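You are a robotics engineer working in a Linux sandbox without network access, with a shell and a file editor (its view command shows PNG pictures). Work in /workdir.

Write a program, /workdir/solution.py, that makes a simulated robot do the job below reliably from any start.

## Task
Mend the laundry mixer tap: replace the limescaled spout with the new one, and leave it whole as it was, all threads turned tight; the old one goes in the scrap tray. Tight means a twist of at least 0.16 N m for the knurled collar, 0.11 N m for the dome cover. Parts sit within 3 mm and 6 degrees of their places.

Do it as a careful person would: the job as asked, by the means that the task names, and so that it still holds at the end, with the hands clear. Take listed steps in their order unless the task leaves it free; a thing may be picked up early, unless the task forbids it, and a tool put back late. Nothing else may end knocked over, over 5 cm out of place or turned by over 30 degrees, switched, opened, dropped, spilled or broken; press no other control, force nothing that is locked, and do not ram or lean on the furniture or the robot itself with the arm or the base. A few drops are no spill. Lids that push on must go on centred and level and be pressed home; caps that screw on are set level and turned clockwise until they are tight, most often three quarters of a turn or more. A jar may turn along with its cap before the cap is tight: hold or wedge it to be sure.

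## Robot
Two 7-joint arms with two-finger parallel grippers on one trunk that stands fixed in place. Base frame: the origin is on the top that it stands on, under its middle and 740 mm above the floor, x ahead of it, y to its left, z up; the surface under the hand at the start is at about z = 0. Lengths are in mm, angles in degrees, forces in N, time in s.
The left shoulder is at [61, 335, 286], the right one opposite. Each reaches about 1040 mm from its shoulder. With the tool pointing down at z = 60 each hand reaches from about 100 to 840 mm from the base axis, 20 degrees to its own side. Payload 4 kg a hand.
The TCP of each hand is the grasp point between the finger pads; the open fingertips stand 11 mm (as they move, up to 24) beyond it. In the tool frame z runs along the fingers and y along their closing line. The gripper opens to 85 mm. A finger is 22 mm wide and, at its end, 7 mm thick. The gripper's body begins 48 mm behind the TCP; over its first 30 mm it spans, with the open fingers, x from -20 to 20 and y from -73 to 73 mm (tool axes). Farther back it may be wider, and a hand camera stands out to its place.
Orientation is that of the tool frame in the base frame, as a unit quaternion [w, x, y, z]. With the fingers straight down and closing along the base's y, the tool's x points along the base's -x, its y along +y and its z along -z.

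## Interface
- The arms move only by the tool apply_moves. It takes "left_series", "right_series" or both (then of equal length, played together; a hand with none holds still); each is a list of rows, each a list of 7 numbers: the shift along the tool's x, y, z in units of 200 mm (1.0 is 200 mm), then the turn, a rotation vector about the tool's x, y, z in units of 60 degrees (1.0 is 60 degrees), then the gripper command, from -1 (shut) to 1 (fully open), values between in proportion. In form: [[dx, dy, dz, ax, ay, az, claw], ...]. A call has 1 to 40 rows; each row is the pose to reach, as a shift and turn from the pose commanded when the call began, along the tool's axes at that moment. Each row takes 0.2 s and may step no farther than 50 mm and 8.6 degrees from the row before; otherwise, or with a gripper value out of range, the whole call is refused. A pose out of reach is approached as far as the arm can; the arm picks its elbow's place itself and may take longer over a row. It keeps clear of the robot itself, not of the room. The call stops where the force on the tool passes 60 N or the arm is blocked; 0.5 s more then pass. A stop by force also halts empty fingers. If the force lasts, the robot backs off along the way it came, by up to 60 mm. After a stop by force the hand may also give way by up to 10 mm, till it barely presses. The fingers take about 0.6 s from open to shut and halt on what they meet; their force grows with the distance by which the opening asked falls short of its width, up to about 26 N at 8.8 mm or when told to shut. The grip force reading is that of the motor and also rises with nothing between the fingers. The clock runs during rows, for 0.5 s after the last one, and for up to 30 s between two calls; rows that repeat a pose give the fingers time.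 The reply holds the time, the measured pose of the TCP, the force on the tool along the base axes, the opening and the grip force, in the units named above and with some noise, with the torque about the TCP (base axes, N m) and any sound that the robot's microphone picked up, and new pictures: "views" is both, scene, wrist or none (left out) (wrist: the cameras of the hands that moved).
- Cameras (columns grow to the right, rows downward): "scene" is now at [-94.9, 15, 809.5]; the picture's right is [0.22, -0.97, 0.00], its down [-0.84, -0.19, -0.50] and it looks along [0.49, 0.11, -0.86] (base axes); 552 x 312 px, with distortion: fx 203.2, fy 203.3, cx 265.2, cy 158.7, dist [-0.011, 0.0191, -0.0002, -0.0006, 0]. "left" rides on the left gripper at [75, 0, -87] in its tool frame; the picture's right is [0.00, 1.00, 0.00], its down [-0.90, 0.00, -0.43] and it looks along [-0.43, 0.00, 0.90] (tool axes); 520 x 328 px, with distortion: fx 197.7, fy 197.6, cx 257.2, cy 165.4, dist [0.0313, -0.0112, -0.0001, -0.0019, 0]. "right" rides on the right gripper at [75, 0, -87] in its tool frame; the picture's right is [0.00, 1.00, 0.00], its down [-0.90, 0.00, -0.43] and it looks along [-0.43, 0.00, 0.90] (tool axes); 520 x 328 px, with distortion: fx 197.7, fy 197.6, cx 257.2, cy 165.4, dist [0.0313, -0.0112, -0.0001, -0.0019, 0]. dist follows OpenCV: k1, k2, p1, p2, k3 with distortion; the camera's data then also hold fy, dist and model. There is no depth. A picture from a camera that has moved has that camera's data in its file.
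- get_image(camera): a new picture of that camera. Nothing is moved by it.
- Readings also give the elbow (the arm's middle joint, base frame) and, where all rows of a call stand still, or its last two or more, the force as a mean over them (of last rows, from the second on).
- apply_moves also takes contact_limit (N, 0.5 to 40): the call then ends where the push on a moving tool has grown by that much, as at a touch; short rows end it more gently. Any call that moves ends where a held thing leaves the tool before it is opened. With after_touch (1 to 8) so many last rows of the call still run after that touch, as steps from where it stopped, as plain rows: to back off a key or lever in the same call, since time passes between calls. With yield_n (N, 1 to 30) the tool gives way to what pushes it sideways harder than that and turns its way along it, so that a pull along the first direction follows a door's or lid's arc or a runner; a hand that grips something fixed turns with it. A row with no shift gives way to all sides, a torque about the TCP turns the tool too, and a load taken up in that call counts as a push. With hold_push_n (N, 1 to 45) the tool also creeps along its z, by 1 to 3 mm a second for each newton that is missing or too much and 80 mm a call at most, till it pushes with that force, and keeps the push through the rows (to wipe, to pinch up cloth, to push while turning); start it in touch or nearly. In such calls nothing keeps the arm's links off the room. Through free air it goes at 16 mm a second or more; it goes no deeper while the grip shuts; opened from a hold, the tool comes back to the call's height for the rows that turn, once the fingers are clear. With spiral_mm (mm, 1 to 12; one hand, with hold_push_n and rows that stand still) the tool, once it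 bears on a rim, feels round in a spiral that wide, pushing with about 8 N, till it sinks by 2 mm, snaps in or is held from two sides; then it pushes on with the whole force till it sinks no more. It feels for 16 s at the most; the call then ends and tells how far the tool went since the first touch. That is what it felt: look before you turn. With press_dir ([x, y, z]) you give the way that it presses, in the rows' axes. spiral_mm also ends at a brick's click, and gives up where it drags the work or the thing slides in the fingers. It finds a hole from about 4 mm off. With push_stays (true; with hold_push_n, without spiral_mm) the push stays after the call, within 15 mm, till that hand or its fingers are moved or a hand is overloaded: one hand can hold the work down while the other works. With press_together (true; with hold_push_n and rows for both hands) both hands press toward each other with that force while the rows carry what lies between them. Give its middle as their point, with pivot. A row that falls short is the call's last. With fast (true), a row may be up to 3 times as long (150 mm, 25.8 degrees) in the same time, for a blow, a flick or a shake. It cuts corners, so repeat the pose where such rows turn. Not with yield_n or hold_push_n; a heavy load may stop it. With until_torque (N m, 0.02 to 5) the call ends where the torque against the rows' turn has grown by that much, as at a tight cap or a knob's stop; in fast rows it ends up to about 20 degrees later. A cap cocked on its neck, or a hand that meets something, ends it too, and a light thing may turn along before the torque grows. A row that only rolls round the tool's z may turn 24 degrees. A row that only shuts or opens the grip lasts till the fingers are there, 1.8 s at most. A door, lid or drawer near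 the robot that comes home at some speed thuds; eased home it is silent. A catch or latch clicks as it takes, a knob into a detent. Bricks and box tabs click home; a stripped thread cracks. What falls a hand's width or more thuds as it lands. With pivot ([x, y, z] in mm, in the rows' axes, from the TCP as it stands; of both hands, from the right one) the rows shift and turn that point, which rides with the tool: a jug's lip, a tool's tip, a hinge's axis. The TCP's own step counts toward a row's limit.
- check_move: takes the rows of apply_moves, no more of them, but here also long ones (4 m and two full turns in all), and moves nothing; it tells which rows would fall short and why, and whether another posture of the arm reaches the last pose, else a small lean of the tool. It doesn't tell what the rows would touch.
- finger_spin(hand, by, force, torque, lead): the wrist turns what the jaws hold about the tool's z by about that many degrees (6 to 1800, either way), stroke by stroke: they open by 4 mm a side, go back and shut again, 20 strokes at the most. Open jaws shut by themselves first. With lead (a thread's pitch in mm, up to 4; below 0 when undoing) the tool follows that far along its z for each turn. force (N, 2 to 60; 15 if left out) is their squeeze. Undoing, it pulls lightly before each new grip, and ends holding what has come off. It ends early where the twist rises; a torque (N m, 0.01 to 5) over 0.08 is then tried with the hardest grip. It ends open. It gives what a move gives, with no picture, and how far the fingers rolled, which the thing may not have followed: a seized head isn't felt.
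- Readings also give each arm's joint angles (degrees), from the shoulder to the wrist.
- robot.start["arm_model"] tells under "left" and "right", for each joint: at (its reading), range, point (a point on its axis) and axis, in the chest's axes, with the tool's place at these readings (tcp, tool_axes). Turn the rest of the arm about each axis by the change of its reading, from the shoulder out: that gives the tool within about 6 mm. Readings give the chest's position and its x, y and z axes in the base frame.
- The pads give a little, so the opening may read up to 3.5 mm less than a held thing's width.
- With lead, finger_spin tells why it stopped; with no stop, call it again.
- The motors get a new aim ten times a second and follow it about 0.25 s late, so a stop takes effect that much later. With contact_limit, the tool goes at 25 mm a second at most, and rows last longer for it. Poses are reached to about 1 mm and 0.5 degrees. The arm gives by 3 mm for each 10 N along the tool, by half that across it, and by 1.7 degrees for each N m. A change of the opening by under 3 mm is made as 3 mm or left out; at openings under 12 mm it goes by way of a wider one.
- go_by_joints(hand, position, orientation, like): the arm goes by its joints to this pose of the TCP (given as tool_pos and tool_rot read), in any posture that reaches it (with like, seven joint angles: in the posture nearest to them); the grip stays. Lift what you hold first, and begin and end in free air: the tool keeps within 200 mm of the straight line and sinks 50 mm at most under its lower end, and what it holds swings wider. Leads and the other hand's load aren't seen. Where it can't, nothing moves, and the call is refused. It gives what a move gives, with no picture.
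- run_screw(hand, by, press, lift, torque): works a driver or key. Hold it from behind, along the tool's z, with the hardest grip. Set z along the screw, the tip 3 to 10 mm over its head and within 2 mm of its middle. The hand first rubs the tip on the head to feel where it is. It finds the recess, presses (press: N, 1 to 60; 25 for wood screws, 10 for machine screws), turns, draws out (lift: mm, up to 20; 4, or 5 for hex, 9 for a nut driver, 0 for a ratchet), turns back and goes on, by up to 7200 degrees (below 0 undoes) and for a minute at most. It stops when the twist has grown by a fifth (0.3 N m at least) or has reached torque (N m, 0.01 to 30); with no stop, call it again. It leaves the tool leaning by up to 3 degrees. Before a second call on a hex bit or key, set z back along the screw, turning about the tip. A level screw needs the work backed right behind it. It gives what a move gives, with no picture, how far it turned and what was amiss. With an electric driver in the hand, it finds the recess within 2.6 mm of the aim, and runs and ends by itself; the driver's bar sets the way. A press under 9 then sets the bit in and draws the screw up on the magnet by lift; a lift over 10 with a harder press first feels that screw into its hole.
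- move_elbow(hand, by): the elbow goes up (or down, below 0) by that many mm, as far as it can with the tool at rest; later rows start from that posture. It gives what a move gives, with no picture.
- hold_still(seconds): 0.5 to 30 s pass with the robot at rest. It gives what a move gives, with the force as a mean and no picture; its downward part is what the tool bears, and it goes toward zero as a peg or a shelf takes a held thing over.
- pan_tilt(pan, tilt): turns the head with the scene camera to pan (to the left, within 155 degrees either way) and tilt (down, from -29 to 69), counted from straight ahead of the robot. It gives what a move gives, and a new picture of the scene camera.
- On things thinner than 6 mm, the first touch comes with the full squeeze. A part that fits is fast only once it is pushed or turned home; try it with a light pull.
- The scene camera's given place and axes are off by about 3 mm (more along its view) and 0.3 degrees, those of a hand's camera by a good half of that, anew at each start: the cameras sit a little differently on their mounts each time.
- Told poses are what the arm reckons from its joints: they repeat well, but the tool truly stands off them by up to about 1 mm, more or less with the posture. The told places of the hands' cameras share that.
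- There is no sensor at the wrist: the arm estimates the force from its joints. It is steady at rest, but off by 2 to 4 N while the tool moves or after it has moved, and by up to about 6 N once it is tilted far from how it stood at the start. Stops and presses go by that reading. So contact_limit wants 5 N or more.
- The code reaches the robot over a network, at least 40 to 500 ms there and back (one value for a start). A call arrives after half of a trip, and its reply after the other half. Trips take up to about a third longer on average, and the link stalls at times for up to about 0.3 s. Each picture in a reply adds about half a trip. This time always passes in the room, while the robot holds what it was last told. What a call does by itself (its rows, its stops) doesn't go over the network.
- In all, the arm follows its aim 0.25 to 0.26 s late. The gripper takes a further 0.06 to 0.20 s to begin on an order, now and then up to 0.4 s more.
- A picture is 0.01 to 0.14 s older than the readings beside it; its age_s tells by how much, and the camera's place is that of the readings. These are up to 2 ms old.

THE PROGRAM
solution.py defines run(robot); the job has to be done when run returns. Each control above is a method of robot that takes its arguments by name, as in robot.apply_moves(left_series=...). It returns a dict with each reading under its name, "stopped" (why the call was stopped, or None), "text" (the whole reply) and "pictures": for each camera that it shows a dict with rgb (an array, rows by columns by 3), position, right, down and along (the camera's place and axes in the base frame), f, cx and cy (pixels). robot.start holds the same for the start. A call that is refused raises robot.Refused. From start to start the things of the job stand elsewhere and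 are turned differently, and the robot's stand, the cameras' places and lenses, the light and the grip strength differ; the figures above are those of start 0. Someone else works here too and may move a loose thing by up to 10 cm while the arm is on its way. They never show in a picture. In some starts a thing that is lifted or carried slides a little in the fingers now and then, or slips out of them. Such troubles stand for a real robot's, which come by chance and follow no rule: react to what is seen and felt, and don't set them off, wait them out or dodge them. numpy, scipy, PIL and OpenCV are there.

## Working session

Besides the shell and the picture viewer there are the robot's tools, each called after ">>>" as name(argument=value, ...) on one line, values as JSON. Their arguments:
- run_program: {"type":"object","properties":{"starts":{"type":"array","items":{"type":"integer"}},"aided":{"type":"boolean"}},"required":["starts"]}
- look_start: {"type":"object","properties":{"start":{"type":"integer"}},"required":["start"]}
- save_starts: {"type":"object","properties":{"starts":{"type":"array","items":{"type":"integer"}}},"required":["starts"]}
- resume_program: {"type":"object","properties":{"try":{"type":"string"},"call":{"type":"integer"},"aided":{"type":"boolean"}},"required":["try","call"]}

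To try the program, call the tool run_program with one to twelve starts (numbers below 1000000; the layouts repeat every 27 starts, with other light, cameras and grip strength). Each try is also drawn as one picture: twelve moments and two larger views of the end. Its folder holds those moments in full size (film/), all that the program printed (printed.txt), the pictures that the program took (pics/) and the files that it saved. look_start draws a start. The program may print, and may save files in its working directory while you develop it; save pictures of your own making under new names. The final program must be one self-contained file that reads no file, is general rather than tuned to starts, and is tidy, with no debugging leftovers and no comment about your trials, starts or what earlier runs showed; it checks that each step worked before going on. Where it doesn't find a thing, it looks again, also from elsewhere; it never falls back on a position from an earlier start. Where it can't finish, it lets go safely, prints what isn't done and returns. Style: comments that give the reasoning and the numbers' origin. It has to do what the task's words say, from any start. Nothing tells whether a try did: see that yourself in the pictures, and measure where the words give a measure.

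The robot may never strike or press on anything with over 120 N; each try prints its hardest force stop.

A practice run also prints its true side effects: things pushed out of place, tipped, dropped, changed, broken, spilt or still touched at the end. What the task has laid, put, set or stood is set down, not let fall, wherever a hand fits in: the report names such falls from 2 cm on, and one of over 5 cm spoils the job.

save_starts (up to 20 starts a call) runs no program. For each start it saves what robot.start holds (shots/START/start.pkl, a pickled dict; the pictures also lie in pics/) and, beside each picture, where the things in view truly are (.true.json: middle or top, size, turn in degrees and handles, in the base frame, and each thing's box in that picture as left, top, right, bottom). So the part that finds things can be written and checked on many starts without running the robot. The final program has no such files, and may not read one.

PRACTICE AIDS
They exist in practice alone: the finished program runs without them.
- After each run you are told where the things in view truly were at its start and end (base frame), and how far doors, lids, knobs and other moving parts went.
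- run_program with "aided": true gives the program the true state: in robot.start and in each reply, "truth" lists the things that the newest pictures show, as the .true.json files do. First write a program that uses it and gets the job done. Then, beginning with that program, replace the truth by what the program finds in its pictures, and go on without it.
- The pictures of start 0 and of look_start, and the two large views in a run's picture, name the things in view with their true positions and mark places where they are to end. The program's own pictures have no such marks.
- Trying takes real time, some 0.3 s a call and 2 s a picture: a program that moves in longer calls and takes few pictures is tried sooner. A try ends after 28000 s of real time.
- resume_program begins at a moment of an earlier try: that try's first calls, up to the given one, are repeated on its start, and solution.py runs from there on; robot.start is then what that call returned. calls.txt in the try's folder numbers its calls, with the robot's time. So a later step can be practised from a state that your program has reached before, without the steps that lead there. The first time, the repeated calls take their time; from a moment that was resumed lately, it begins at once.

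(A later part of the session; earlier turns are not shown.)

```bash
cd /workdir && sed -n 400,760p src/d_job.py; cat src/z_rec.py src/x_dev.py src/x_drops.py; cat mk tools/final.sh
```

```text
        tool = pose @ part.grip if part.length else hand(at(pose.p, part.grip_z), tool.heading)
        arm.go(tool.shifted(90 * UP))
        arm.go(tool.shifted(45 * UP))
        if apart(self.look_at(part).p, pose.p) > 5 or not self.take(tool, part.width):
            raise Lost("the fingers did not find it", pose.p)
        self.lift(part, part.grip, part.grip_z + 20)

    def tighten(self, part):
        """Clockwise in strokes of a third of a turn, till the twist is 0.35 N m, over twice what is asked.

        A moving arm's reading is rough, so a stop by torque is only the cue to go on in small steps. At rest
        it is still off by up to 0.3 N m, so the twist is taken as what the reading falls by when the jaws open.
        """
        arm, start, idle = self.arm, self.arm.heading, 0.0
        self.screwed.add(part)
        for stroke in range(3 * part.turns + 9):
            z = part.seat + part.grip_z + max(0.0, (part.turns - stroke / 3) * PITCH)
            arm.move(at(self.tap.p, z), start, turn=12, step=10)
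            arm.lift_elbow()
            if not arm.grasp(part.width):
                raise Trouble("the fingers lost it")
            resists = arm.move(at(self.tap.p, z - PITCH / 3), start - 120, turn=12, step=10, until_torque=0.3)
            for _ in range(10 * bool(resists)):
                arm.move(heading=arm.heading - 4)
                if arm.moment[2] > idle + 0.5 or arm.heading < start - 140:
                    break
            loaded = arm.moment[2]
            arm.jaws(part.width + 14)
            idle = arm.moment[2]
            LOG('TIGHT', part.name, stroke, bool(resists), round(loaded - idle, 2), idle, round(arm.heading - start))
            if resists and loaded - idle > 0.35:
                if stroke < 3 * part.turns - 4:
                    raise Trouble("it jammed before the end of its thread")
                return True
        return False

    def press_home(self):
        """The handle snaps on at about 23 N, more than the pads hold by friction: press with the shut fingers."""
        arm = self.arm
        arm.rise(CLEAR_Z)
        arm.jaws(0)
        arm.line_up(hand(at(self.tap.p, 235), arm.heading))
        arm.lower(210)
        for _ in range(14):
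            if "snap" in arm.text or arm.force[2] > 40:
                break
            arm.move(arm.aim - 1.5 * UP)
        snapped = "snap" in arm.text
        LOG('SNAP', arm.force, arm.pos, snapped)
        arm.rise(LOOK_Z)
        arm.jaws(85)
        if not snapped:
            raise Trouble("it did not snap on")

    def refit(self, part):
        self.remove(part)       # after a failed attempt it is still on the tap
        self.pick_up(part)
        tool, high = self.grip_on_tap(part, 60 * bool(part.turns)), STEM_TOP + 20 + part.grip_z
        self.arm.travel(tool.raised_to(high), z=high)
        self.arm.line_up(tool.raised_to(high - 11))
        DEV(self, part.name)
        gap = self.slide_on(part, part.grip, tool.p[2] + part.turns * PITCH)
        sunk = part is COLLAR and gap < -3      # upside down it slides past its 4 mm of thread
        if part.turns and (sunk or not self.tighten(part)):
            self.inverted = part is COLLAR
            raise Lost("it does not take the thread", self.tap.p)
        if part is HANDLE:
            self.press_home()

    # ---- the spouts

    def plan_spout(self, source, goals):
        """The arm, grip and goal for carrying a spout with the least strain that the robot confirms."""
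        options = []
        for arm, roll, goal in itertools.product(self.arms, range(-24, 25, 6), goals):
            start, end = source @ tube_grip(roll), goal @ tube_grip(roll)
            route = [start.raised_to(SPOUT_Z), start, start.raised_to(SPOUT_Z), end.raised_to(SPOUT_Z), end]
            cost = max(arm.strain(pose) for pose in route) + abs(roll) / 12 - 0.3 * (arm is self.arm)
            options.append((cost, arm, roll, goal, route))
        for cost, arm, roll, goal, route in sorted(options, key=lambda option: option[0]):
            if np.isfinite(cost) and self.use(arm).reaches(route):
                LOG('PLAN', arm.side, roll, round(cost, 2), goal)
                self.sight_stem()
                return tube_grip(roll), goal
        self.unfit.append(footprint(NEW_SPOUT, source))
        raise Lost("neither arm can carry it from where it lies", source.p)

    def take_spout(self, spout, grip):
        """From where it lies, or else off the tap, and up till its sleeve is clear of the stem."""
        arm, pose = self.arm, self.laid.get(spout) or self.on_tap(spout)
        arm.jaws(50)
        arm.travel((pose @ grip).raised_to(SPOUT_Z), z=SPOUT_Z)
        if spout in self.laid:
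            arm.go((self.look_at(spout) @ grip).shifted(80 * UP))
            pose = self.look_at(spout)
        if not self.take(pose @ grip, spout.width, lead=35):
            raise Lost("the fingers did not find it", pose.p)
        self.lift(spout, grip, SPOUT_Z - 15)

    def in_tray(self):
        """The old spout as it lies by itself, with its middle in the tray's middle, either way round."""
        rest = OLD_SPOUT.rests()[0].shifted([-85, 0, 0])
        return [self.tray @ Pose.level(0 * UP, end) @ rest for end in (0, 180)]

    def scrap(self, spout):
        grip, goal = self.plan_spout(self.laid.get(spout) or self.on_tap(spout), self.in_tray())
        arm = self.arm
        self.take_spout(spout, grip)
        arm.travel((goal @ grip).raised_to(SPOUT_Z), z=SPOUT_Z)
        self.tray = find_tray([arm.look(), next(self.overviews())], self.tray.p, 130) or self.tray
        goal = min(self.in_tray(), key=lambda pose: abs(wrap(pose.heading - goal.heading)))
        tool = goal @ grip
        arm.travel(tool.shifted(45 * UP), z=SPOUT_Z)
        gap = arm.lower(tool.p[2] - 15) - tool.p[2]
        LOG('TRAYZ', round(gap, 1))
        if gap > 2 * SLIDE:
            self.tray = find_tray([arm.look(), next(self.overviews())], self.tray.p, 130) or self.tray
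            raise Trouble("it met something above the tray's floor")
        arm.jaws(45)
        self.load, self.laid[spout] = None, goal
        arm.rise(CLEAR_Z)
        self.tray = self.hunt("scrap tray", find_tray, self.tray.p)
        if max(Block(self.tray, -135, 135, 80, 0).distance(goal.place([[-24, 0, 0], [182, 0, 40]]))) > 0:
            raise Lost("it does not lie in the tray", goal.p)

    def held_spout(self, grip):
        """The grip as it truly is, from the sleeve's rims in the hand's camera: the spout may have slid and tilted."""
        view, expected = self.arm.look(), self.arm.pose @ grip.inverse()
        rests = [flat(expected.p[2] + dz) for dz in range(-12, 7, 2)]
        _, pose = search([view], sleeve_outline, expected.p, 6, rests, cell=0.5)[0]
        pose, support, _ = fit([view], sleeve_outline, Pose(pose.p, expected.R), [1, 1, 2, 0, 0, 0])
        LOG('SLEEVE', round(support, 2), np.round((expected.inverse() @ pose).p, 1))
        if support < 0.45:
            return grip
        _, foot = search([view], bore_outline, pose.p, 7, [flat(pose.p[2])], cell=0.5)[0]
        foot, support, _ = fit([view], bore_outline, foot, [1, 1, 4, 0, 0, 0])
        LOG('BORE', round(support, 2), np.round(expected.R.T @ (foot.p - pose.p), 1))
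        if support > 0.65:      # a rolled hand does not see down the bore
            top = pose.place(SLEEVE * UP)
            R = turned(np.degrees(np.cross(pose.R[:, 2], at(top - foot.p, SLEEVE) / SLEEVE))) @ pose.R
            pose = Pose(top - SLEEVE * R[:, 2], R)
        return pose.inverse() @ self.arm.pose

    def fit_spout(self, spout):
        if spout not in self.laid:
            raise Lost("it is still on the tap from a failed attempt", self.tap.p)
        grip, _ = self.plan_spout(self.laid[spout], [self.on_tap(spout)])
        self.take_spout(spout, grip)
        seat = self.on_tap(spout)
        self.arm.travel((seat @ grip).raised_to(SPOUT_Z), z=SPOUT_Z)
        grip = self.held_spout(grip)
        self.arm.line_up(seat.raised_to(STEM_TOP - 10) @ grip)
        DEV(self, 'new spout')
        self.slide_on(spout, grip, (seat @ grip).p[2])
        self.arm.rise(CLEAR_Z)

    def straighten(self, spout):
        """Turning the collar drags the spout round, and 2.2 degrees already put its middle 3 mm out of place.

        Jaws that shut where the tube belongs swing it back there, by up to 10 degrees at a time.
        """
        arm, seat = self.use(self.worker), self.on_tap(spout)
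        grips = [hand(spout.pinch + 9 * UP, end) for end in (0, 180)]
        grip = min(grips, key=lambda grip: arm.strain(seat @ grip))
        for allowed in (0.5, 0.5, 1, 1, 1.5, 1.5, 1.5):
            arm.jaws(85)
            arm.travel(camera_over(seat.place([60, 0, 0]), CLEAR_Z, (seat @ grip).heading))
            headings = seat.heading + np.arange(-45, 45, 0.5)
            score, pose = search([arm.look()], tube_outline, seat.p, 0, [seat.rest], headings)[0]
            off = round(wrap(pose.heading - seat.heading), 1) * (score > 0.55)
            LOG('TURN', round(score, 2), round(off, 1))
            DEV(self, 'new spout')
            DEV(self, 'collar')
            if score > 0.55 and abs(off) <= allowed:
                return
            tool = seat.spun(off - np.clip(off, -10, 10)) @ grip
            arm.go(tool.raised_to(CLEAR_Z))
            if not self.take(tool, spout.width, lead=35):
                raise Trouble("the fingers did not find its tube")
        raise Trouble("it does not stay straight")

    # ---- things that have strayed

    def borne(self, thing, pose):
        """Whether it could rest so: in a plain lie on the free table, or else on or against something."""
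        points = pose.place(thing.outline(pose.R.T @ [0, 1e4, 1e4])[:, 0])
        tops = [block.top for block in self.blocks() if block.distance(points).min() < 10]
        return points[:, 2].min() < max(tops) + 10 if tops else bool(thing.lie(pose))

    def in_reach(self, p):
        """Whether a hand could get at a place, if need be leaning outward. The trunk and the fence are not."""
        return p[0] > 50 and apart(p, 0) > 90 and min(apart(p, arm.shoulder) for arm in self.arms) < 775

    def sightings(self, views, thing, centre, radius):
        """Poses in which the pictures may show a thing, as (merit, pose), the likeliest first.

        The merit is the support, less the support that the untouched scene gave to the same pose: so the
        leaflet's drawings and the tray's corners do not count. The other loose things are left out.
        """
        known = [pose.place(np.outer(np.linspace(0, 1.4, 8), other.pinch)) for other, pose in self.laid.items()]
        homes = np.array([self.tap.p, self.stand.p])
        known = np.concatenate(known + [homes[:2 * (thing in PARTS)]])
        headings, cell = (range(0, 360, 5), 3.0) if thing.length else (range(0, 360, 45), 2.0)
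        found, reaches = [], (5, 4, 3, 2, 1.5, 1.5)
        for _, pose in search(views, thing.outline, centre, radius, thing.any_rests(), headings, cell, count=5):
            ends = pose.place([0 * UP, thing.pinch])
            if len(found) < 24 and self.in_reach(ends[1]) and (apart(ends[:, None], known) > 18).all():
                ground = PLATE_TOP * (pose.p[2] > 25 and self.blocks()[0].distance(ends).max() == 0)
                if not thing.lie(pose, ground):
                    pose = fit(views, thing.outline, pose, [4, 4, 6, 7, 7, 4], reaches=reaches)[0]
                lie = thing.lie(pose, ground)
                if lie:
                    pose = Pose.level(at(pose.p, 0), pose.heading) @ lie
                    pose = fit(views, thing.outline, pose, [4, 4, 0, 0, 0, 4], reaches=reaches)[0]
                merit = thing.support(views, pose, end_hidden=thing not in PARTS and apart(pose.p, self.tap.p) < 12)
                merit *= 1 if is_brass(views, pose) == (thing is COLLAR) else 0.7
                if apart(pose.p, homes).min() > 18:
                    merit -= max(0, thing.support(self.before, pose) - 0.15)
                merit += 0.08 * bool(lie) - 0.2 * (not self.borne(thing, pose))
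                merit -= 0.1 * sum(apart(pose.p, miss) < 20 for miss, _, _ in self.misses)
                found.append((merit, pose))
        found.sort(key=lambda option: -option[0])
        LOG('SIGHT', thing.name, radius, ' | '.join('%.2f %s t%.0f' % (m, p, p.tilt) for m, p in found[:4]))
        return found

    def seek(self, thing, near):
        """Look from place to place, and at each likely sighting again from as low as there is room.

        From close by, a thing in full view has a merit of over 0.5. One that is half hidden has no
        more than a chance likeness may have, so it is only believed if nothing better shows anywhere.
        """
        examined, doubtful = [], [(0.35, None)]
        for place in self.places(near):
            for merit, pose in self.sightings(self.surround(place), thing, place, 170)[:3]:
                middle = pose.place(thing.pinch) / 2 + pose.p / 2
                if merit < 0.33 or any(apart(middle, other) < 35 for other in examined):
                    continue
                examined.append(middle)
                z = next((z for z in (150, 200, 250) if all(
                    block.top < z - 40 or block.distance(middle) > 0.37 * z + 60 for block in self.blocks())), LOOK_Z)
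                for merit, pose in self.sightings(self.surround(middle, z), thing, pose.p, 50)[:1]:
                    if merit > 0.5:
                        return pose
                    doubtful.append((merit - apart(pose.p, near) / 4000, pose))
        _, pose = best(doubtful)
        if pose is None:
            raise Trouble("cannot find it")
        return pose

    def pinch(self, thing, pose, overturned):
        """Take a thing as it lies, from above or leaning away from what stands near, as deep as its ground allows."""
        centre = thing.pinch if overturned or thing in PARTS else TUBE_MIDDLE
        shifts = [0] + [shift for shift in (-18, 20, 40, 60) if 0 < centre[0] + shift < 0.8 * thing.length]
        ground = pose.p[2] - thing.depth(pose.R)
        blocks = [block for block in self.blocks() if block.top > ground + 8]
        width, slack = thing.girth
        any_way = not thing.length and abs(pose.R[2, 2]) > 0.97
        options = []
        for turn, lean, shift in itertools.product(range(0, 360, 10 if any_way else 180), (0, -12, 12), shifts):
            R = tool_axes(pose.heading + turn, (0, lean, 0))
            place = pose.place(centre + shift * np.array([0.97, 0, 0.25]))      # along the rising lever or tube
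            tool = Pose(place - (tip_length(width) - 12) * R[:, 2], R)
            tips = tool.place([[0, side * (width + PLAY) / 2, 25] for side in (-1, 1)])
            rooms = np.array([block.room(tool.p, R, width) for block in blocks])
            crowding = np.maximum(12 - rooms, 0).sum() + 4 * np.maximum(-rooms, 0).sum()
            for arm in self.arms:
                cost = crowding + (abs(lean) + abs(shift)) / 3 + 4 * arm.strain(tool) - 2 * (arm is self.arm)
                for _, other, missed in self.misses:
                    cost += 10 * (arm is other) + 40 * (apart(tips[:, None], missed).min() < 12)
                options.append((-cost, arm, tool, tips, pose.spun(turn * any_way)))
        merit, arm, tool, tips, pose = best(options)
        LOG('PINCH', arm.side, np.round(merit), tool, np.round(heading_and_lean(tool.R)[1]))
        self.misses.append((pose.p, arm, tips))     # till it has worked
        if not np.isfinite(merit):
            raise Trouble("neither arm reaches it")
        self.use(arm).jaws(width + slack + PLAY - 3.5)
        arm.travel(arm.reachable(tool.raised_to(LOOK_Z)), z=LOOK_Z)
        if apart(arm.aim, tool.p) > 1:
            arm.go(tool.shifted(60 * UP))
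        growth = tip_length(width) - tip_length(arm.opening) + 1.5      # the fingers reach farther as they shut
        arm.lower(tool.p[2] + 25, step=5)
        down = arm.lower(tool.p[2] - growth) < tool.p[2] + 15
        arm.move(arm.aim + growth * UP)
        if not (down and arm.grasp(width, slack)):
            raise Trouble("the fingers did not find it")
        on_tap = apart(pose.p, self.tap.p) < 30
        self.lift(thing, pose.inverse() @ arm.pose, arm.aim[2] + (STEM_TOP + 10 - ground if on_tap else 50))
        self.misses = []

    def hand_over(self):
        """Set an overturned thing upright: the other hand takes it by its top, high over the table's middle."""
        giver, (thing, _, pinch) = self.arm, self.load
        taker, grip = self.arms[giver is self.arms[0]], thing.grip
        half = np.arccos(np.clip(pinch.R[:, 2] @ grip.R[:, 2], -1, 1)) / 2      # each hand leans in by that much
        ways = [[0, -arm.sign * np.sin(half), -np.cos(half)] for arm in (giver, taker)]
        R = Rotation.align_vectors([*ways, [1, 0, 0]], [pinch.R[:, 2], grip.R[:, 2], pinch.R[:, 0]],
                                   weights=[1, 1, 0.001])[0].as_matrix()
        meeting = Pose(np.array([400, 0, 450]) - R @ (pinch.p + grip.p) / 2, R)
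        self.park(giver)
        taker.jaws(thing.width + PLAY)
        for arm, tool in ((taker, meeting @ grip), (giver, meeting @ pinch)):
            arm.swing(tool.shifted(-110 * tool.R[:, 2]))
        giver.move((meeting @ pinch).p, step=15)
        goal = giver.pose @ pinch.inverse() @ grip
        taken = not taker.move(goal.p, step=4, contact_limit=10) and taker.grasp(thing.width)
        if taken:
            self.arm, self.load, self.inverted = taker, (thing, thing.rests()[0], grip), False
        leaver = giver if taken else taker
        leaver.jaws(leaver.opening + PLAY)
        leaver.move(leaver.aim - 110 * leaver.R[:, 2], step=15)
        self.park(leaver)
        self.park(self.arm)

    def recover(self, thing):
        """Find a thing that has strayed, and get it to lie upright where there is room to take it for work."""
        self.laid.pop(thing, None)
        if thing in PARTS and apart(self.stray, self.tap.p) < 100:      # chrome on chrome is better felt than seen
            if self.take_off(thing):
                self.stray = self.lay_down().p
            self.let_go()
        for _ in range(6):
            pose = self.seek(thing, self.stray)
            self.stray, lie = pose.p, thing.lie(pose)
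            if lie and self.inverted:
                lie = Pose(thing.height * UP, turned([180, 0, 0]))
                pose = pose @ lie
            upright, overturned = lie and lie.tilt < 45, lie and lie.tilt > 45
            LOG('FOUND', thing.name, pose, 'tilt %.0f' % pose.tilt, lie)
            DEV(self, thing.name, pose)
            way = np.linspace(pose.p, self.tap.p, 12)
            free = self.clutter.distance(way).min() > 40 and all(spot.distance(pose.p) > 0 for spot in self.unfit)
            if upright and free and self.approach(thing, pose)[0] > 3:
                self.laid[thing], self.stray, self.misses, self.unfit = pose, None, [], []
                if pose.p[2] > 15:      # a spout that high lies on its stand
                    self.stand = pose
                return
            self.pinch(thing, pose, overturned)
            if overturned:
                self.hand_over()
            else:
                self.unfit.append(footprint(thing, pose))
            self.stray = self.lay_down(over=Clutter.top).p
        raise Trouble("cannot get it to lie upright")


def run(robot):
    job = Job(robot)
    steps = job.steps()
    while steps and job.insist(*steps[0][1:]):
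        steps.pop(0)
    job.withdraw()
    print("Not done: " + "; ".join(step[0] for step in steps) if steps else "The tap is mended.")
import pickle as _pk, sys as _sys, time as _time, os as _os
_LOG = open('log.txt', 'w')
def LOG(*a):
    _LOG.write(' '.join(map(str, a)) + '\n'); _LOG.flush()
class Rec:
    def __init__(s, robot):
        s._r = robot; s.start = robot.start; s.Refused = robot.Refused; s.n = 0; s.last = robot.start; s.t0 = _time.process_time()
        _os.makedirs('rec', exist_ok=True)
        _pk.dump(dict(robot.start), open('start.pkl', 'wb'))
        s.f = open('pics.pkl', 'wb')
    def __getattr__(s, name):
        f = getattr(s._r, name)
        def call(**kw):
            rep = f(**kw); s.n += 1
            fr = _sys._getframe(1); st = []
            while fr and len(st) < 6 and fr.f_code.co_name not in ('run', '<module>'):
                if fr.f_code.co_name not in ('_play', '<lambda>', '<listcomp>'): st.append(fr.f_code.co_name)
                fr = fr.f_back
            where = '<'.join(st[:4])
            if 'left_tool_pos' in rep: s.last = rep
            for cam, pic in (rep.get('pictures') or {}).items():
                d = dict(pic); ok, enc = cv2.imencode('.png', np.ascontiguousarray(d['rgb'])); d['rgb'] = enc
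                d.update(n=s.n, cam=cam, where=where, truth=rep.get('truth'), state={k: v for k, v in s.last.items() if k not in ('pictures', 'truth', 'text', 'arm_model')})
                _pk.dump(d, s.f); s.f.flush()
            if name == 'get_image':
                LOG('#%d pic %s %s' % (s.n, kw['camera'], where)); return rep
            if name == 'check_move':
                LOG('#%d check %s' % (s.n, rep['text'][:300])); return rep
            side = kw.get('hand') or ('left' if 'left_series' in kw else 'right')
            w, x, y, z = rep[side + '_tool_rot']; R = Rotation.from_quat([x, y, z, w]).as_matrix()
            extra = [l[:200] for l in rep['text'].split('\n') if not l.startswith(('left_', 'right_', 'chest', 'head ', 't:', 'left joints', 'right joints'))]
            f1 = lambda v: ' '.join('%.1f' % x for x in v)
            LOG('#%d t%.0f %s %s p %s h %.1f tl %s F %s Mz %.2f w %.1f g %.0f J %s' % (s.n, rep['t'], side[0], where, f1(rep[side + '_tool_pos']), heading_of(R[:, 0]), f1(np.degrees(R[:2, 2])), f1(rep[side + '_ft_force']), rep[side + '_moment'][2], rep[side + '_opening'], rep[side + '_gripper_force'], ' '.join('%.0f' % j for j in rep[side + '_joint angles'])), *extra)
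            return rep
        return call
NAMES = {'handle': 'tap handle', 'dome cover': 'dome cover', 'collar': 'knurled collar', 'glide ring': 'glide ring', 'old spout': 'limescaled spout'}
MIDS = {'tap handle': (38, 0, 19.5), 'new spout': (78, 0, 39), 'limescaled spout': (78, 0, 39), 'dome cover': (0, 0, 9), 'knurled collar': (0, 0, 6), 'glide ring': (0, 0, 4)}
def true_pose(rep, name):
    for t in rep.get('truth') or []:
        if t['name'] == name:
            c = np.array(t.get('centre', t.get('top')), float); d = t['yaw'] - 90
            R = turned(d * UP)
            if 'spout' in name or 'handle' in name: R = R @ turned([0, t['tilt'], 0])
            P = Pose(c - R @ MIDS.get(name, (0, 0, 4)), R); P.info = t
            return P
Pose.__repr__ = lambda s: '(%.1f %.1f %.1f h%.1f)' % (*s.p, s.heading)
def DEV(job, name, pose=None):
    if not job.robot.start.get('truth'): return
    name = NAMES.get(name, name)
    P = true_pose(job.robot.get_image(camera=job.arm.side), name)
    if P is None: P = true_pose(job.robot.get_image(camera='scene'), name)
    if P is None: return LOG('TRUE', name, None)
    if pose is not None:
        return LOG('TRUE', name, P.info['centre'], 'tilt', P.info['tilt'], 'ERR', np.round(pose.place(MIDS[name]) - P.info['centre'], 1), round(pose.tilt - P.info['tilt']))
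    tap = true_pose(job.robot.start, 'dome cover'); h = true_pose(job.robot.start, 'tap handle').heading
    LOG('TRUE', name, np.round(P.p - at(tap.p, 0), 1), 'turn', round(wrap(P.heading - h), 1), 'tilt', P.info['tilt'])
_run, _print = run, print
def print(*a):
    _print(*a); LOG('PRINT', *a)
def run(robot):
    robot = Rec(robot)
    for n in ('dome cover', 'tap handle', 'new spout', 'mixer scrap'): LOG('TRUE', n, true_pose(robot.start, n))
    try: _run(robot)
    except Exception:
        import traceback; LOG('CRASH', traceback.format_exc()); raise
    LOG('END t', robot.last['t'], 'cpu %.0f' % (_time.process_time() - robot.t0))
class Dropper(Rec):
    """lets go after so many rows of carrying"""
    fuse = None
    def __getattr__(s, name):
        f = Rec.__getattr__(s, name)
        if name != 'apply_moves': return f
        def call(**kw):
            key = 'left_series' if 'left_series' in kw else 'right_series'
            rows = kw[key]
            if rows[0][6] > -0.99: s.fuse = None
            if s.fuse is None or not np.any(np.array(rows)[:, :6]): return f(**kw)
            cost = 1.0 if 'contact_limit' not in kw else 0.3
            if s.fuse >= len(rows) * cost:
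                s.fuse -= len(rows) * cost; return f(**kw)
            k = int(s.fuse / cost); s.fuse = None
            w = s.last[key.split('_')[0] + '_opening']
            rows = [list(r) for r in rows[:min(k + 4, 40)]]
            for r in rows[k:]: r[6] = (w + 10) / 42.5 - 1
            while len(rows) < min(k + 4, 40): rows.append(rows[-1])
            f(**{key: rows})
            rep = dict(f(**{key: [[0] * 6 + [-1]]}))
            rep['text'] += '\nstopped: the held thing left the tool'; rep['stopped'] = 'left'
            LOG('DROP forced', np.round(rep[key.split('_')[0] + '_tool_pos']))
            return rep
        return call
DROPS = None
def run(robot):
    robot = Dropper(robot)
    rng = np.random.default_rng(int(abs(robot.start['left_tool_pos'][0]) * 1000 + robot.start['right_tool_pos'][2] * 10) + SEED)
    things = [t for t in (*PARTS, OLD_SPOUT, NEW_SPOUT) if DROPS is None or t.name in DROPS]
    plan = {t: ('take_spout' if t not in PARTS else rng.choice(['take_off', 'pick_up'])) for t in things}
    lift = Job.lift
    def hooked(job, thing, grip, z):
        if plan.get(thing) == _sys._getframe(1).f_code.co_name:
            robot.fuse = rng.uniform(1, 30 if thing in (NEW_SPOUT, OLD_SPOUT) else 19); del plan[thing]
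        return lift(job, thing, grip, z)
    Job.lift = hooked
    for n in ('dome cover', 'tap handle', 'new spout', 'mixer scrap'): LOG('TRUE', n, true_pose(robot.start, n))
    try: _run(robot)
    except Exception:
        import traceback; LOG('CRASH', traceback.format_exc()); raise
    LOG('END t', robot.last['t'], 'cpu %.0f' % (_time.process_time() - robot.t0))
SEED = 1
#!/bin/bash
cd /workdir; cat src/a_head.py src/b_view.py src/b_things.py src/c_arm.py src/d_job.py src/z_rec.py src/x_dev.py "$@" > solution.py; python -c "
import ast;ast.parse(open('/workdir/solution.py').read())"
#!/bin/bash
# the program without its development lines
cd /workdir; cat src/a_head.py src/b_view.py src/b_things.py src/c_arm.py src/d_job.py | grep -v '^ *LOG(\|^ *DEV(' > ${1:-solution.py}
python -c "import ast,sys;ast.parse(open('${1:-solution.py}').read())"; awk 'length>120{print FILENAME": "FNR" too long"}' ${1:-solution.py}
```

```bash
cd /workdir && cat tools/rv tools/ev; tools/ev 033_start22 220 | sed -n 1,400p | grep -v "^#" | tail -n +1 | cut -c1-230 | sed -n 1,200p
```

```text
#!/bin/bash
# recovery events of a run
grep -v '^#' /workdir/runs/$1/log.txt | grep "^DROP\|^TROUBLE\|^SIGHT\|^FOUND\|ERR\|^PINCH\|^LAID\|^CRASH\|^END\|^TRAYZ\|None" | sed -E 's/\.[0-9]( |\))/\1/g; s/^TROUBLE/>>>/' | cut -c1-${2:-150}
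#!/bin/bash
# events of a run
grep -v '^#' /workdir/runs/$1/log.txt | cut -c1-${2:-170}
TRUE dome cover (370.0 -100.0 151.0 h-180.0)
TRUE tap handle (370.0 -100.0 170.5 h-180.0)
TRUE new spout (483.4 -366.5 20.0 h-173.0)
TRUE mixer scrap (241.0 127.0 -0.0 h166.0)
PLATE 0.58 (370.0 -95.0 0.0 h0.0)
FITPLATE 0.84 (369.5 -100.3 0.0 h0.3) [-0.69  0.01 -0.97  0.03 -0.08 -0.02]
TAP 0.7 (369.5 -100.3 0.0 h-179.7)
TRAY 0.98 (241.5 127.7 0.0 h165.0)
SPOUT 0.54 (487.0 -367.8 20.0 h-172.0)
SPOUT 0.75 (482.5 -364.7 20.0 h-172.0)
WORKER left
LAID handle 0.5 (529.5 19.8 0.0 h150.0)
FITPLATE 0.79 (371.1 -101.8 0.0 h-179.9) [-0.54 -0.11 -2.7   0.   -0.07 -0.04]
STEM left 0.94 (370.7 -101.2 0.0 h-179.7) [ 0.1  -0.27  0.    0.    0.    0.  ]
LAID dome cover -0.8 (510.7 158.9 0.0 h-120.0)
LAID collar -0.7 (600.7 108.8 0.0 h-120.0)
LAID glide ring 0.0 (450.7 238.8 0.0 h-90.0)
PLAN right 0 0.5 (323.6 105.7 8.9 h165.0)
FITPLATE 0.83 (369.5 -100.2 0.0 h-179.7) [ 0.08 -0.02 -0.04  0.02 -0.01 -0.01]
STEM right 0.97 (369.4 -100.0 0.0 h-179.7) [ 0.25 -0.07  0.    0.    0.    0.  ]
DROP forced [ 305. -101.  178.]
PRINT old spout: it slipped out of the fingers
TROUBLE old spout Lost('it slipped out of the fingers')
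SIGHT old spout 170 0.78 (371.2 -99.7 100.2 h-179.3) t3 | 0.47 (385.1 -98.1 107.1 h-176.1) t21 | 0.37 (133.5 69.1 52.9 h84.4) t94 | 0.34 (383.5 -91.2 125.3 h-179.4) t17
SIGHT old spout 50 0.77 (371.2 -99.9 100.5 h-179.3) t3 | 0.56 (363.4 -92.3 130.1 h-176.5) t21 | 0.48 (385.6 -98.4 107.0 h-176.0) t21 | 0.43 (365.9 -107.6 57.8 h178.5) t3
FOUND old spout (371.2 -99.9 100.5 h-179.3) tilt 3 None
TRUE limescaled spout [291.0, -101.0, 136.0] tilt 2 ERR [ 0.2  0.4 -0.8] 1
PINCH right -49.0 (264.8 -100.8 158.0 h0.7) [0. 0. 0.]
LAID old spout -15.3 (515.8 -260.4 0.0 h180.0)
SIGHT old spout 170 0.82 (522.7 -262.0 4.9 h179.6) t12 | 0.82 (522.6 -262.0 4.9 h179.6) t12 | 0.81 (522.6 -262.0 4.9 h179.6) t12 | 0.80 (522.8 -262.0 4.9 h179.6) t12
SIGHT old spout 50 0.82 (522.8 -261.9 4.9 h179.5) t12 | 0.81 (522.8 -261.8 4.9 h179.6) t12 | 0.81 (522.8 -261.9 4.9 h179.6) t12 | 0.77 (513.6 -261.2 54.8 h-178.3) t172
FOUND old spout (522.8 -261.9 4.9 h179.5) tilt 12 (0.0 0.0 4.9 h0.0)
TRUE limescaled spout [438.0, -261.0, 27.0] tilt 12 ERR [ 0.4 -0.2 -0.2] 0
PLAN right 0 0.3 (323.6 105.7 8.9 h165.0)
NADIR old spout 0.81 (522.3 -262.3 4.9 h179.5)
NADIR old spout 0.78 (521.9 -261.8 4.9 h179.3)
PRINT old spout: it slipped out of the fingers
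TROUBLE old spout Lost('it slipped out of the fingers')
SIGHT old spout 170 0.82 (535.9 -261.5 4.9 h177.9) t12 | 0.82 (535.9 -261.5 4.9 h177.9) t12 | 0.79 (526.0 -260.9 54.8 h179.7) t172 | 0.54 (525.8 -261.1 53.3 h177.8) t163
SIGHT old spout 50 0.85 (535.9 -261.4 4.9 h178.0) t12 | 0.85 (536.0 -261.3 4.9 h178.0) t12 | 0.84 (536.0 -261.4 4.9 h178.0) t12 | 0.80 (525.7 -260.7 54.8 h179.8) t172
FOUND old spout (535.9 -261.4 4.9 h178.0) tilt 12 (0.0 0.0 4.9 h0.0)
TRUE limescaled spout [451.0, -258.0, 27.0] tilt 12 ERR [ 0.6 -0.4 -0.2] 0
PINCH right -7.0 (464.0 -258.8 43.7 h178.0) [0. 0. 0.]
LAID old spout -0.0 (434.9 -467.7 0.0 h-120.0)
SIGHT old spout 170 0.75 (435.5 -468.2 4.9 h-120.4) t12 | 0.75 (435.5 -468.1 4.9 h-120.4) t12 | 0.75 (435.5 -468.0 4.9 h-120.4) t12 | 0.75 (435.5 -468.1 4.9 h-120.4) t12
SIGHT old spout 50 0.89 (434.4 -468.1 4.9 h-119.9) t12 | 0.89 (434.4 -468.1 4.9 h-119.9) t12 | 0.68 (429.6 -475.9 54.8 h-118.8) t172 | 0.68 (429.6 -475.9 54.8 h-118.8) t172
FOUND old spout (434.4 -468.1 4.9 h-119.9) tilt 12 (0.0 0.0 4.9 h0.0)
TRUE limescaled spout [393.0, -542.0, 27.0] tilt 12 ERR [-0.6  0.8 -0.2] 0
PLAN right 0 0.21 (323.6 105.7 8.9 h165.0)
NADIR old spout 0.83 (435.4 -468.3 4.9 h-120.0)
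NADIR old spout 0.82 (434.8 -468.3 4.9 h-119.9)
TRAY 0.7 (245.5 127.7 0.0 h165.0)
TRAYZ -0.5
TRAY 0.78 (241.5 127.7 0.0 h165.0)
PLAN right 0 0.18 (369.4 -100.0 78.5 h-179.7)
NADIR new spout 0.76 (483.4 -367.2 20.0 h-173.5)
NADIR new spout 0.74 (483.8 -366.9 20.0 h-173.6)
DROP forced [ 373. -264.  260.]
PRINT new spout: it slipped out of the fingers
TROUBLE new spout Lost('it slipped out of the fingers')
SIGHT new spout 170 0.66 (472.2 -324.4 23.7 h-170.1) t90 | 0.65 (472.3 -324.4 23.7 h-170.1) t90 | 0.65 (472.3 -324.4 23.7 h-170.1) t90 | 0.63 (461.4 -326.4 23.7 h-172.3) t90
SIGHT new spout 50 0.74 (472.9 -323.9 23.7 h-170.7) t90 | 0.46 (454.2 -326.8 23.7 h-174.6) t90 | 0.45 (464.8 -304.4 54.8 h170.8) t172 | 0.43 (465.3 -285.2 23.7 h153.4) t90
FOUND new spout (472.9 -323.9 23.7 h-170.7) tilt 90 (0.0 0.0 23.7 h0.0)
TRUE new spout [389.0, -298.0, 19.0] tilt 90 ERR [ 0.9 -0.  -2.1] 0
PINCH right -1.0 (353.8 -287.7 26.7 h9.3) [0. 0. 0.]
PRINT new spout: it found no way there; nothing moved
TROUBLE new spout Refused('it found no way there; nothing moved')
LAID new spout 1.1 (469.0 -594.5 0.0 h150.0)
SIGHT new spout 170 0.63 (496.7 -566.1 23.7 h168.2) t90 | 0.53 (499.0 -541.1 54.8 h152.6) t172 | 0.52 (483.3 -562.3 23.7 h166.0) t90 | 0.48 (516.4 -572.1 23.7 h169.5) t90
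SIGHT new spout 50 0.46 (499.5 -566.3 23.7 h167.0) t90 | 0.42 (482.2 -562.0 23.7 h163.3) t90 | 0.41 (493.7 -541.9 54.8 h149.1) t172 | 0.40 (508.3 -541.5 4.9 h153.9) t12
SIGHT new spout 170 0.61 (489.6 -563.9 23.7 h166.7) t90 | 0.60 (489.4 -563.9 23.7 h166.7) t90 | 0.59 (506.1 -567.8 23.7 h168.9) t90 | 0.47 (494.9 -539.4 54.8 h151.9) t172
SIGHT new spout 170 0.72 (497.6 -565.7 23.7 h167.8) t90 | 0.67 (496.7 -564.6 23.7 h164.6) t90 | 0.60 (521.5 -522.3 23.7 h135.4) t90 | 0.54 (518.7 -545.4 4.9 h146.3) t12
SIGHT new spout 170 0.34 (322.7 -451.9 54.8 h-25.1) t172 | 0.31 (320.6 -470.0 23.7 h-42.6) t90 | 0.31 (315.4 -439.3 23.7 h26.7) t90 | 0.29 (320.6 -494.5 23.7 h-33.1) t90
SIGHT new spout 50 0.33 (368.7 -417.0 23.7 h-24.8) t90 | 0.29 (328.1 -471.4 23.7 h-45.4) t90 | 0.28 (341.3 -435.3 19.9 h-11.2) t104 | 0.28 (341.0 -435.1 23.7 h-10.5) t90
SIGHT new spout 170 0.41 (356.9 -426.0 23.7 h-20.8) t90 | 0.28 (365.8 -414.3 45.5 h-21.4) t87 | 0.27 (371.8 -399.8 65.9 h-27.0) t88 | 0.27 (357.5 -415.0 43.2 h-17.0) t94
SIGHT new spout 170 0.39 (604.4 -399.9 54.8 h-88.5) t172 | 0.39 (571.9 -397.8 23.7 h-99.4) t90 | 0.38 (631.3 -376.4 38.9 h-73.5) t92 | 0.37 (589.9 -399.6 68.9 h-105.4) t96
SIGHT new spout 50 0.46 (606.2 -443.7 54.8 h107.7) t172 | 0.42 (606.0 -445.9 54.8 h107.3) t172 | 0.41 (606.9 -443.4 20.0 h99.6) t0 | 0.40 (609.8 -452.4 4.9 h109.2) t12
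SIGHT new spout 170 0.41 (314.1 -390.4 49.2 h-41.6) t24 | 0.40 (321.5 -385.0 62.2 h-43.5) t31 | 0.38 (315.1 -358.3 86.8 h-44.3) t33 | 0.36 (322.3 -399.8 58.0 h-31.0) t22
SIGHT new spout 50 0.32 (329.3 -409.8 54.8 h-45.6) t172 | 0.31 (366.4 -437.5 23.7 h-16.3) t90 | 0.28 (343.2 -433.5 23.7 h-12.2) t90 | 0.28 (324.9 -404.9 4.9 h-44.5) t12
SIGHT new spout 170 0.73 (337.8 84.6 35.6 h165.3) t14 | 0.70 (343.8 79.9 43.5 h163.3) t18 | 0.64 (351.3 72.5 55.0 h160.5) t22 | 0.57 (363.0 58.5 76.8 h158.1) t27
SIGHT new spout 50 0.69 (343.7 83.2 41.7 h165.0) t15 | 0.68 (349.6 79.1 48.9 h163.3) t19 | 0.61 (371.0 72.5 41.0 h154.8) t21 | 0.59 (376.0 64.4 50.4 h153.3) t23
FOUND new spout (343.7 83.2 41.7 h165.0) tilt 15 None
TRUE new spout [429.0, -510.0, 18.0] tilt 90 ERR [-166.6  618.6   42.2] -75
PINCH right -168.0 (274.2 105.6 77.5 h-15.0) [0. 0. 0.]
PRINT new spout: the right arm did not arrive: out of reach
TROUBLE new spout Trouble('the right arm did not arrive: out of reach')
SIGHT new spout 170 0.62 (342.4 86.6 38.0 h165.0) t15 | 0.59 (348.8 82.0 46.5 h163.4) t19 | 0.57 (371.5 64.0 81.6 h159.4) t29 | 0.47 (366.0 100.6 64.1 h150.9) t87
SIGHT new spout 50 0.61 (376.2 68.7 48.8 h155.2) t22 | 0.60 (343.9 87.0 40.2 h165.1) t15 | 0.56 (371.5 66.0 82.3 h161.1) t28 | 0.55 (351.4 82.3 49.6 h163.7) t19
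FOUND new spout (376.2 68.7 48.8 h155.2) tilt 22 None
TRUE new spout [429.0, -510.0, 18.0] tilt 90 ERR [-133.6  610.4   39.6] -68
PINCH left -164.0 (322.4 88.3 78.2 h-24.8) [0. 0. 0.]
PRINT new spout: the fingers did not find it
TROUBLE new spout Trouble('the fingers did not find it')
SIGHT new spout 170 0.48 (306.9 82.6 23.7 h167.2) t90 | 0.45 (321.4 79.1 33.8 h171.2) t83 | 0.44 (339.1 122.5 114.2 h162.6) t169 | 0.43 (352.2 108.2 67.1 h161.9) t23
SIGHT new spout 50 0.42 (347.9 118.8 23.7 h140.1) t90 | 0.41 (326.7 81.1 23.7 h172.1) t90 | 0.32 (308.0 88.1 24.4 h172.0) t75 | 0.32 (327.6 33.7 59.6 h-167.4) t102
SIGHT new spout 170 0.52 (318.3 82.9 23.7 h169.1) t90 | 0.50 (332.8 132.9 23.7 h140.1) t90 | 0.43 (344.4 117.7 23.7 h136.5) t90 | 0.37 (309.0 86.9 19.0 h172.7) t81
SIGHT new spout 170 0.44 (310.2 88.0 27.3 h171.4) t77 | 0.43 (305.4 94.1 43.8 h173.1) t81 | 0.41 (331.1 125.2 132.4 h157.6) t174 | 0.41 (345.5 124.2 80.0 h152.8) t17
SIGHT new spout 170 0.54 (320.9 83.9 23.7 h167.1) t90 | 0.44 (315.2 77.4 47.6 h166.8) t104 | 0.43 (317.3 -13.0 23.7 h91.1) t90 | 0.40 (316.9 -12.7 23.7 h90.8) t90
SIGHT new spout 50 0.30 (330.5 16.0 23.7 h-171.0) t90 | 0.30 (335.0 11.3 57.2 h-177.0) t105 | 0.27 (265.7 -15.0 18.2 h-14.1) t92 | 0.25 (330.7 12.8 53.9 h-172.1) t99
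SIGHT new spout 170 0.44 (473.3 -163.2 54.8 h102.3) t172 | 0.38 (483.4 -163.9 -6.8 h100.6) t6 | 0.38 (495.4 -18.1 23.7 h-91.5) t90 | 0.35 (479.3 -44.8 73.9 h-82.2) t98
SIGHT new spout 50 0.27 (470.6 -152.9 23.7 h77.4) t90 | 0.25 (427.8 -149.3 23.7 h110.0) t90 | 0.23 (493.8 -172.4 25.1 h83.9) t85 | 0.22 (470.2 -151.1 52.7 h72.7) t104
SIGHT new spout 170 0.52 (322.4 81.6 23.7 h171.5) t90 | 0.48 (300.0 90.2 25.6 h171.3) t73 | 0.39 (281.8 100.2 32.9 h169.9) t62 | 0.37 (312.5 90.1 75.2 h174.2) t99
SIGHT new spout 170 0.37 (366.1 -423.0 23.7 h-26.5) t90 | 0.26 (523.8 -411.8 57.6 h-50.7) t15 | 0.26 (554.1 -295.1 23.7 h-66.9) t90 | 0.25 (343.8 -416.9 23.7 h-13.5) t90
SIGHT new spout 50 0.34 (382.8 -451.8 23.7 h-13.9) t90 | 0.33 (329.2 -467.4 23.7 h-47.6) t90 | 0.30 (369.9 -443.5 23.7 h-14.3) t90 | 0.30 (348.4 -436.5 23.7 h-12.1) t90
SIGHT new spout 170 0.26 (483.1 217.5 105.1 h-178.6) t157 | 0.23 (479.9 173.2 58.4 h176.8) t38 | 0.17 (593.0 154.3 83.1 h-97.8) t35 | 0.16 (478.5 169.9 30.9 h171.2) t33
SIGHT new spout 170 0.47 (315.6 -411.0 40.2 h-32.5) t35 | 0.45 (317.5 -413.5 63.8 h-66.0) t88 | 0.43 (319.7 -400.1 59.0 h-31.1) t23 | 0.42 (323.4 -383.8 63.2 h-41.5) t30
SIGHT new spout 50 0.32 (332.8 -462.1 23.7 h-52.1) t90 | 0.32 (346.1 -435.2 23.7 h-12.0) t90 | 0.31 (371.6 -450.2 23.7 h-11.7) t90 | 0.29 (341.6 -451.4 4.9 h-30.2) t12
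SIGHT new spout 170 0.37 (482.3 -185.0 49.4 h83.2) t91 | 0.37 (594.2 -400.1 44.3 h-100.6) t85 | 0.34 (633.8 -374.0 64.3 h-73.8) t95 | 0.34 (588.5 -401.3 47.6 h-109.9) t92
SIGHT new spout 50 0.45 (606.2 -444.6 54.8 h107.9) t172 | 0.44 (609.5 -451.5 4.9 h108.9) t12 | 0.42 (607.3 -443.3 20.0 h100.1) t0 | 0.38 (607.5 -447.3 57.4 h106.2) t163
SIGHT new spout 170 0.22 (438.3 587.0 47.0 h-16.7) t101 | 0.19 (270.3 537.3 88.8 h-175.6) t91 | 0.18 (231.3 332.7 110.6 h-9.3) t13 | 0.17 (260.3 535.3 95.9 h-171.3) t90
SIGHT new spout 170 0.25 (105.1 319.7 94.1 h-23.9) t27 | 0.24 (262.3 590.6 23.7 h-18.2) t90 | 0.23 (235.8 589.8 23.7 h-17.4) t90 | 0.23 (216.0 589.9 23.7 h-17.5) t90
SIGHT new spout 170 0.19 (792.0 334.3 112.3 h-88.7) t23 | 0.15 (487.1 333.9 36.0 h-104.4) t22 | 0.15 (486.5 356.4 59.6 h-80.2) t24 | 0.13 (497.3 327.5 142.7 h165.6) t14
SIGHT new spout 170 0.60 (489.6 -563.9 23.7 h166.7) t90 | 0.59 (489.4 -564.0 23.7 h166.6) t90 | 0.54 (506.9 -568.2 23.7 h169.0) t90 | 0.49 (494.5 -540.1 54.8 h151.6) t172
SIGHT new spout 50 0.50 (487.3 -562.7 23.7 h163.7) t90 | 0.48 (502.4 -566.5 23.7 h167.7) t90 | 0.38 (496.9 -543.8 54.8 h150.1) t172 | 0.36 (466.3 -556.5 23.7 h162.8) t90
SIGHT new spout 170 0.34 (321.3 -451.6 54.8 h-25.1) t172 | 0.32 (320.9 -494.0 23.7 h-34.0) t90 | 0.31 (320.8 -469.6 23.7 h-43.3) t90 | 0.28 (324.5 -468.7 20.9 h-46.0) t101
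SIGHT new spout 170 0.59 (496.7 -566.3 23.7 h167.8) t90 | 0.59 (496.7 -566.3 23.7 h167.8) t90 | 0.50 (511.2 -541.0 54.8 h154.8) t172 | 0.50 (521.0 -546.3 4.9 h151.0) t12
FOUND new spout (347.9 118.8 23.7 h140.1) tilt 90 (0.0 0.0 23.7 h0.0)
TRUE new spout [429.0, -510.0, 18.0] tilt 90 ERR [-165.8  648.8   -1.1] 0
PINCH right -259.0 (206.9 158.5 24.7 h140.1) [ -0. -12.   0.]
LAID new spout 19.2 (384.7 -634.0 0.0 h60.0)
PRINT new spout: something is in the way on the table
TROUBLE new spout Trouble('something is in the way on the table')
LAID new spout 5.7 (284.7 -644.0 0.0 h60.0)
SIGHT new spout 170 0.70 (233.8 -610.7 4.9 h59.3) t12 | 0.70 (233.8 -610.7 4.9 h59.3) t12 | 0.70 (233.8 -610.7 4.9 h59.3) t12 | 0.69 (239.3 -601.6 54.8 h58.1) t172
SIGHT new spout 50 0.66 (233.7 -610.4 4.9 h59.3) t12 | 0.66 (233.6 -610.4 4.9 h59.3) t12 | 0.48 (238.8 -602.0 54.8 h58.9) t172 | 0.41 (242.0 -595.8 20.0 h59.9) t0
FOUND new spout (233.7 -610.4 4.9 h59.3) tilt 12 (0.0 0.0 4.9 h0.0)
TRUE new spout [430.0, -515.0, 18.0] tilt 90 ERR [-153.3  -22.8    8.8] -78
PLAN right 0 0.58 (369.4 -100.0 78.5 h-179.7)
NADIR new spout 0.79 (233.2 -610.3 4.9 h59.1)
NADIR new spout 0.7 (233.4 -610.1 4.9 h59.3)
SLEEVE 0.61 [ 0.8  1.4 -1.4]
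BORE 0.87 [ 0.4 -2.3  1.3]
TRUE new spout [  51.2 -453.    96. ] turn -103.0 tilt 90
SEAT -0.0 [ 0.1 -2.5  0.3]
NADIR glide ring 0.86 (449.7 238.5 0.0 h-90.0)
NADIR glide ring 0.83 (449.9 238.4 0.0 h-90.0)
DROP forced [450. 238. 232.]
PRINT glide ring: it slipped out of the fingers
TROUBLE glide ring Lost('it slipped out of the fingers')
SIGHT glide ring 170 0.93 (470.7 239.3 0.0 h-45.0) t0 | 0.92 (470.7 239.4 0.0 h-0.1) t0 | 0.63 (470.5 239.2 -2.0 h-0.4) t9 | 0.51 (605.8 106.6 0.0 h-45.0) t0
SIGHT glide ring 50 0.96 (470.8 239.7 0.0 h135.1) t0 | 0.96 (470.8 239.7 0.0 h-44.8) t0 | 0.27 (468.1 238.0 9.9 h-0.4) t10 | 0.27 (471.2 240.5 19.1 h-136.0) t32
FOUND glide ring (470.8 239.7 0.0 h135.1) tilt 0 (0.0 0.0 0.0 h0.0)
TRUE glide ring [469.0, 240.0, 4.0] tilt 180 ERR [ 1.8 -0.3  0. ] -180
NADIR glide ring 0.79 (470.3 239.5 0.0 h135.1)
NADIR glide ring 0.86 (470.2 240.1 0.0 h135.1)
TRUE glide ring [  0.  -1. 198.] turn -155.0 tilt 180
SEAT 0.9 [ 0.2 -0.5  0.7]
NADIR collar 0.91 (601.4 109.4 0.0 h-120.0)
NADIR collar 0.72 (600.2 109.6 0.0 h-120.0)
DROP forced [602. 109. 125.]
PRINT collar: it slipped out of the fingers
TROUBLE collar Lost('it slipped out of the fingers')
SIGHT collar 170 0.88 (600.5 108.3 0.0 h45.0) t0 | 0.88 (600.5 108.3 0.0 h-179.9) t0 | 0.60 (600.0 107.6 2.9 h45.4) t13 | 0.55 (601.4 109.1 7.3 h-0.0) t4
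SIGHT collar 50 0.83 (600.7 109.1 0.0 h90.3) t0 | 0.82 (600.7 109.1 0.0 h45.1) t0 | 0.56 (599.5 109.7 1.4 h-45.3) t9 | 0.34 (611.4 109.9 0.0 h45.0) t0
FOUND collar (600.7 109.1 0.0 h90.3) tilt 0 (0.0 0.0 0.0 h0.0)
TRUE knurled collar [599.0, 110.0, 6.0] tilt 0 ERR [ 1.7 -0.9 -0. ] 0
NADIR collar 0.92 (601.0 109.5 0.0 h90.3)
NADIR collar 0.71 (600.0 110.1 0.0 h90.3)
TRUE knurled collar [ -1.   0. 198.] turn 111.0 tilt 1
SEAT 0.1 [ 3.8 -2.2 -0.1]
TIGHT collar 0 False 0.12 0.0 -120
TIGHT collar 1 False -0.28 0.1 -120
TIGHT collar 2 False 0.04 -0.06 -120
TIGHT collar 3 False 0.01 0.02 -120
TIGHT collar 4 True 0.01 -0.03 -69
TIGHT collar 5 False -0.08 0.26 -120
TIGHT collar 6 False -0.07 -0.03 -120
TIGHT collar 7 False -0.21 0.22 -120
TIGHT collar 8 False 0.13 0.02 -120
TIGHT collar 9 True 1.12 -0.09 -65
NADIR dome cover 0.84 (511.1 159.3 0.1 h-120.0)
NADIR dome cover 0.66 (511.2 159.8 0.1 h-120.0)
DROP forced [455.  55. 232.]
PRINT dome cover: it slipped out of the fingers
TROUBLE dome cover Lost('it slipped out of the fingers')
SIGHT dome cover 170 0.85 (488.0 151.3 0.0 h135.0) t0 | 0.84 (488.0 151.3 0.0 h-0.0) t0 | 0.54 (489.2 153.1 18.0 h-90.0) t180 | 0.53 (488.1 162.1 -4.0 h-90.3) t32
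SIGHT dome cover 50 0.88 (487.9 151.5 0.0 h89.9) t0 | 0.88 (487.8 151.5 0.0 h-180.0) t0 | 0.54 (488.4 156.1 -1.8 h-89.7) t15 | 0.50 (488.5 153.7 18.0 h0.0) t180
FOUND dome cover (487.9 151.5 0.0 h89.9) tilt 0 (0.0 0.0 0.0 h0.0)
TRUE dome cover [486.0, 152.0, 9.0] tilt 0 ERR [ 1.9 -0.5 -0. ] 0
NADIR dome cover 0.85 (487.8 151.7 0.0 h89.9)
NADIR dome cover 0.69 (488.5 152.6 0.0 h89.9)
TRUE dome cover [ -1.   0. 198.] turn 51.0 tilt 0
SEAT 6.6 [ 0.6 -1.5  1. ]
TIGHT dome cover 0 False 0.01 0.03 -120
TIGHT dome cover 1 False -0.01 -0.07 -120
TIGHT dome cover 2 False -0.14 0.0 -120
TIGHT dome cover 3 False -0.04 0.08 -120
TIGHT dome cover 4 False 0.11 0.06 -120
TIGHT dome cover 5 True 0.74 -0.08 -121
TURN 0.79 -3.5
TRUE new spout [  51.2 -453.    96. ] turn -103.0 tilt 90
TRUE knurled collar [  0.   0. 139.] turn 110.0 tilt 0
TURN 0.8 0.5
TRUE new spout [  51.2 -453.    96. ] turn -103.0 tilt 90
TRUE knurled collar [  0.   0. 139.] turn 110.0 tilt 0
NADIR handle 0.75 (531.1 19.1 0.0 h150.1)
NADIR handle 0.78 (530.8 19.3 0.0 h150.1)
DROP forced [416. -66. 236.]
PRINT handle: it slipped out of the fingers
TROUBLE handle Lost('it slipped out of the fingers')
```

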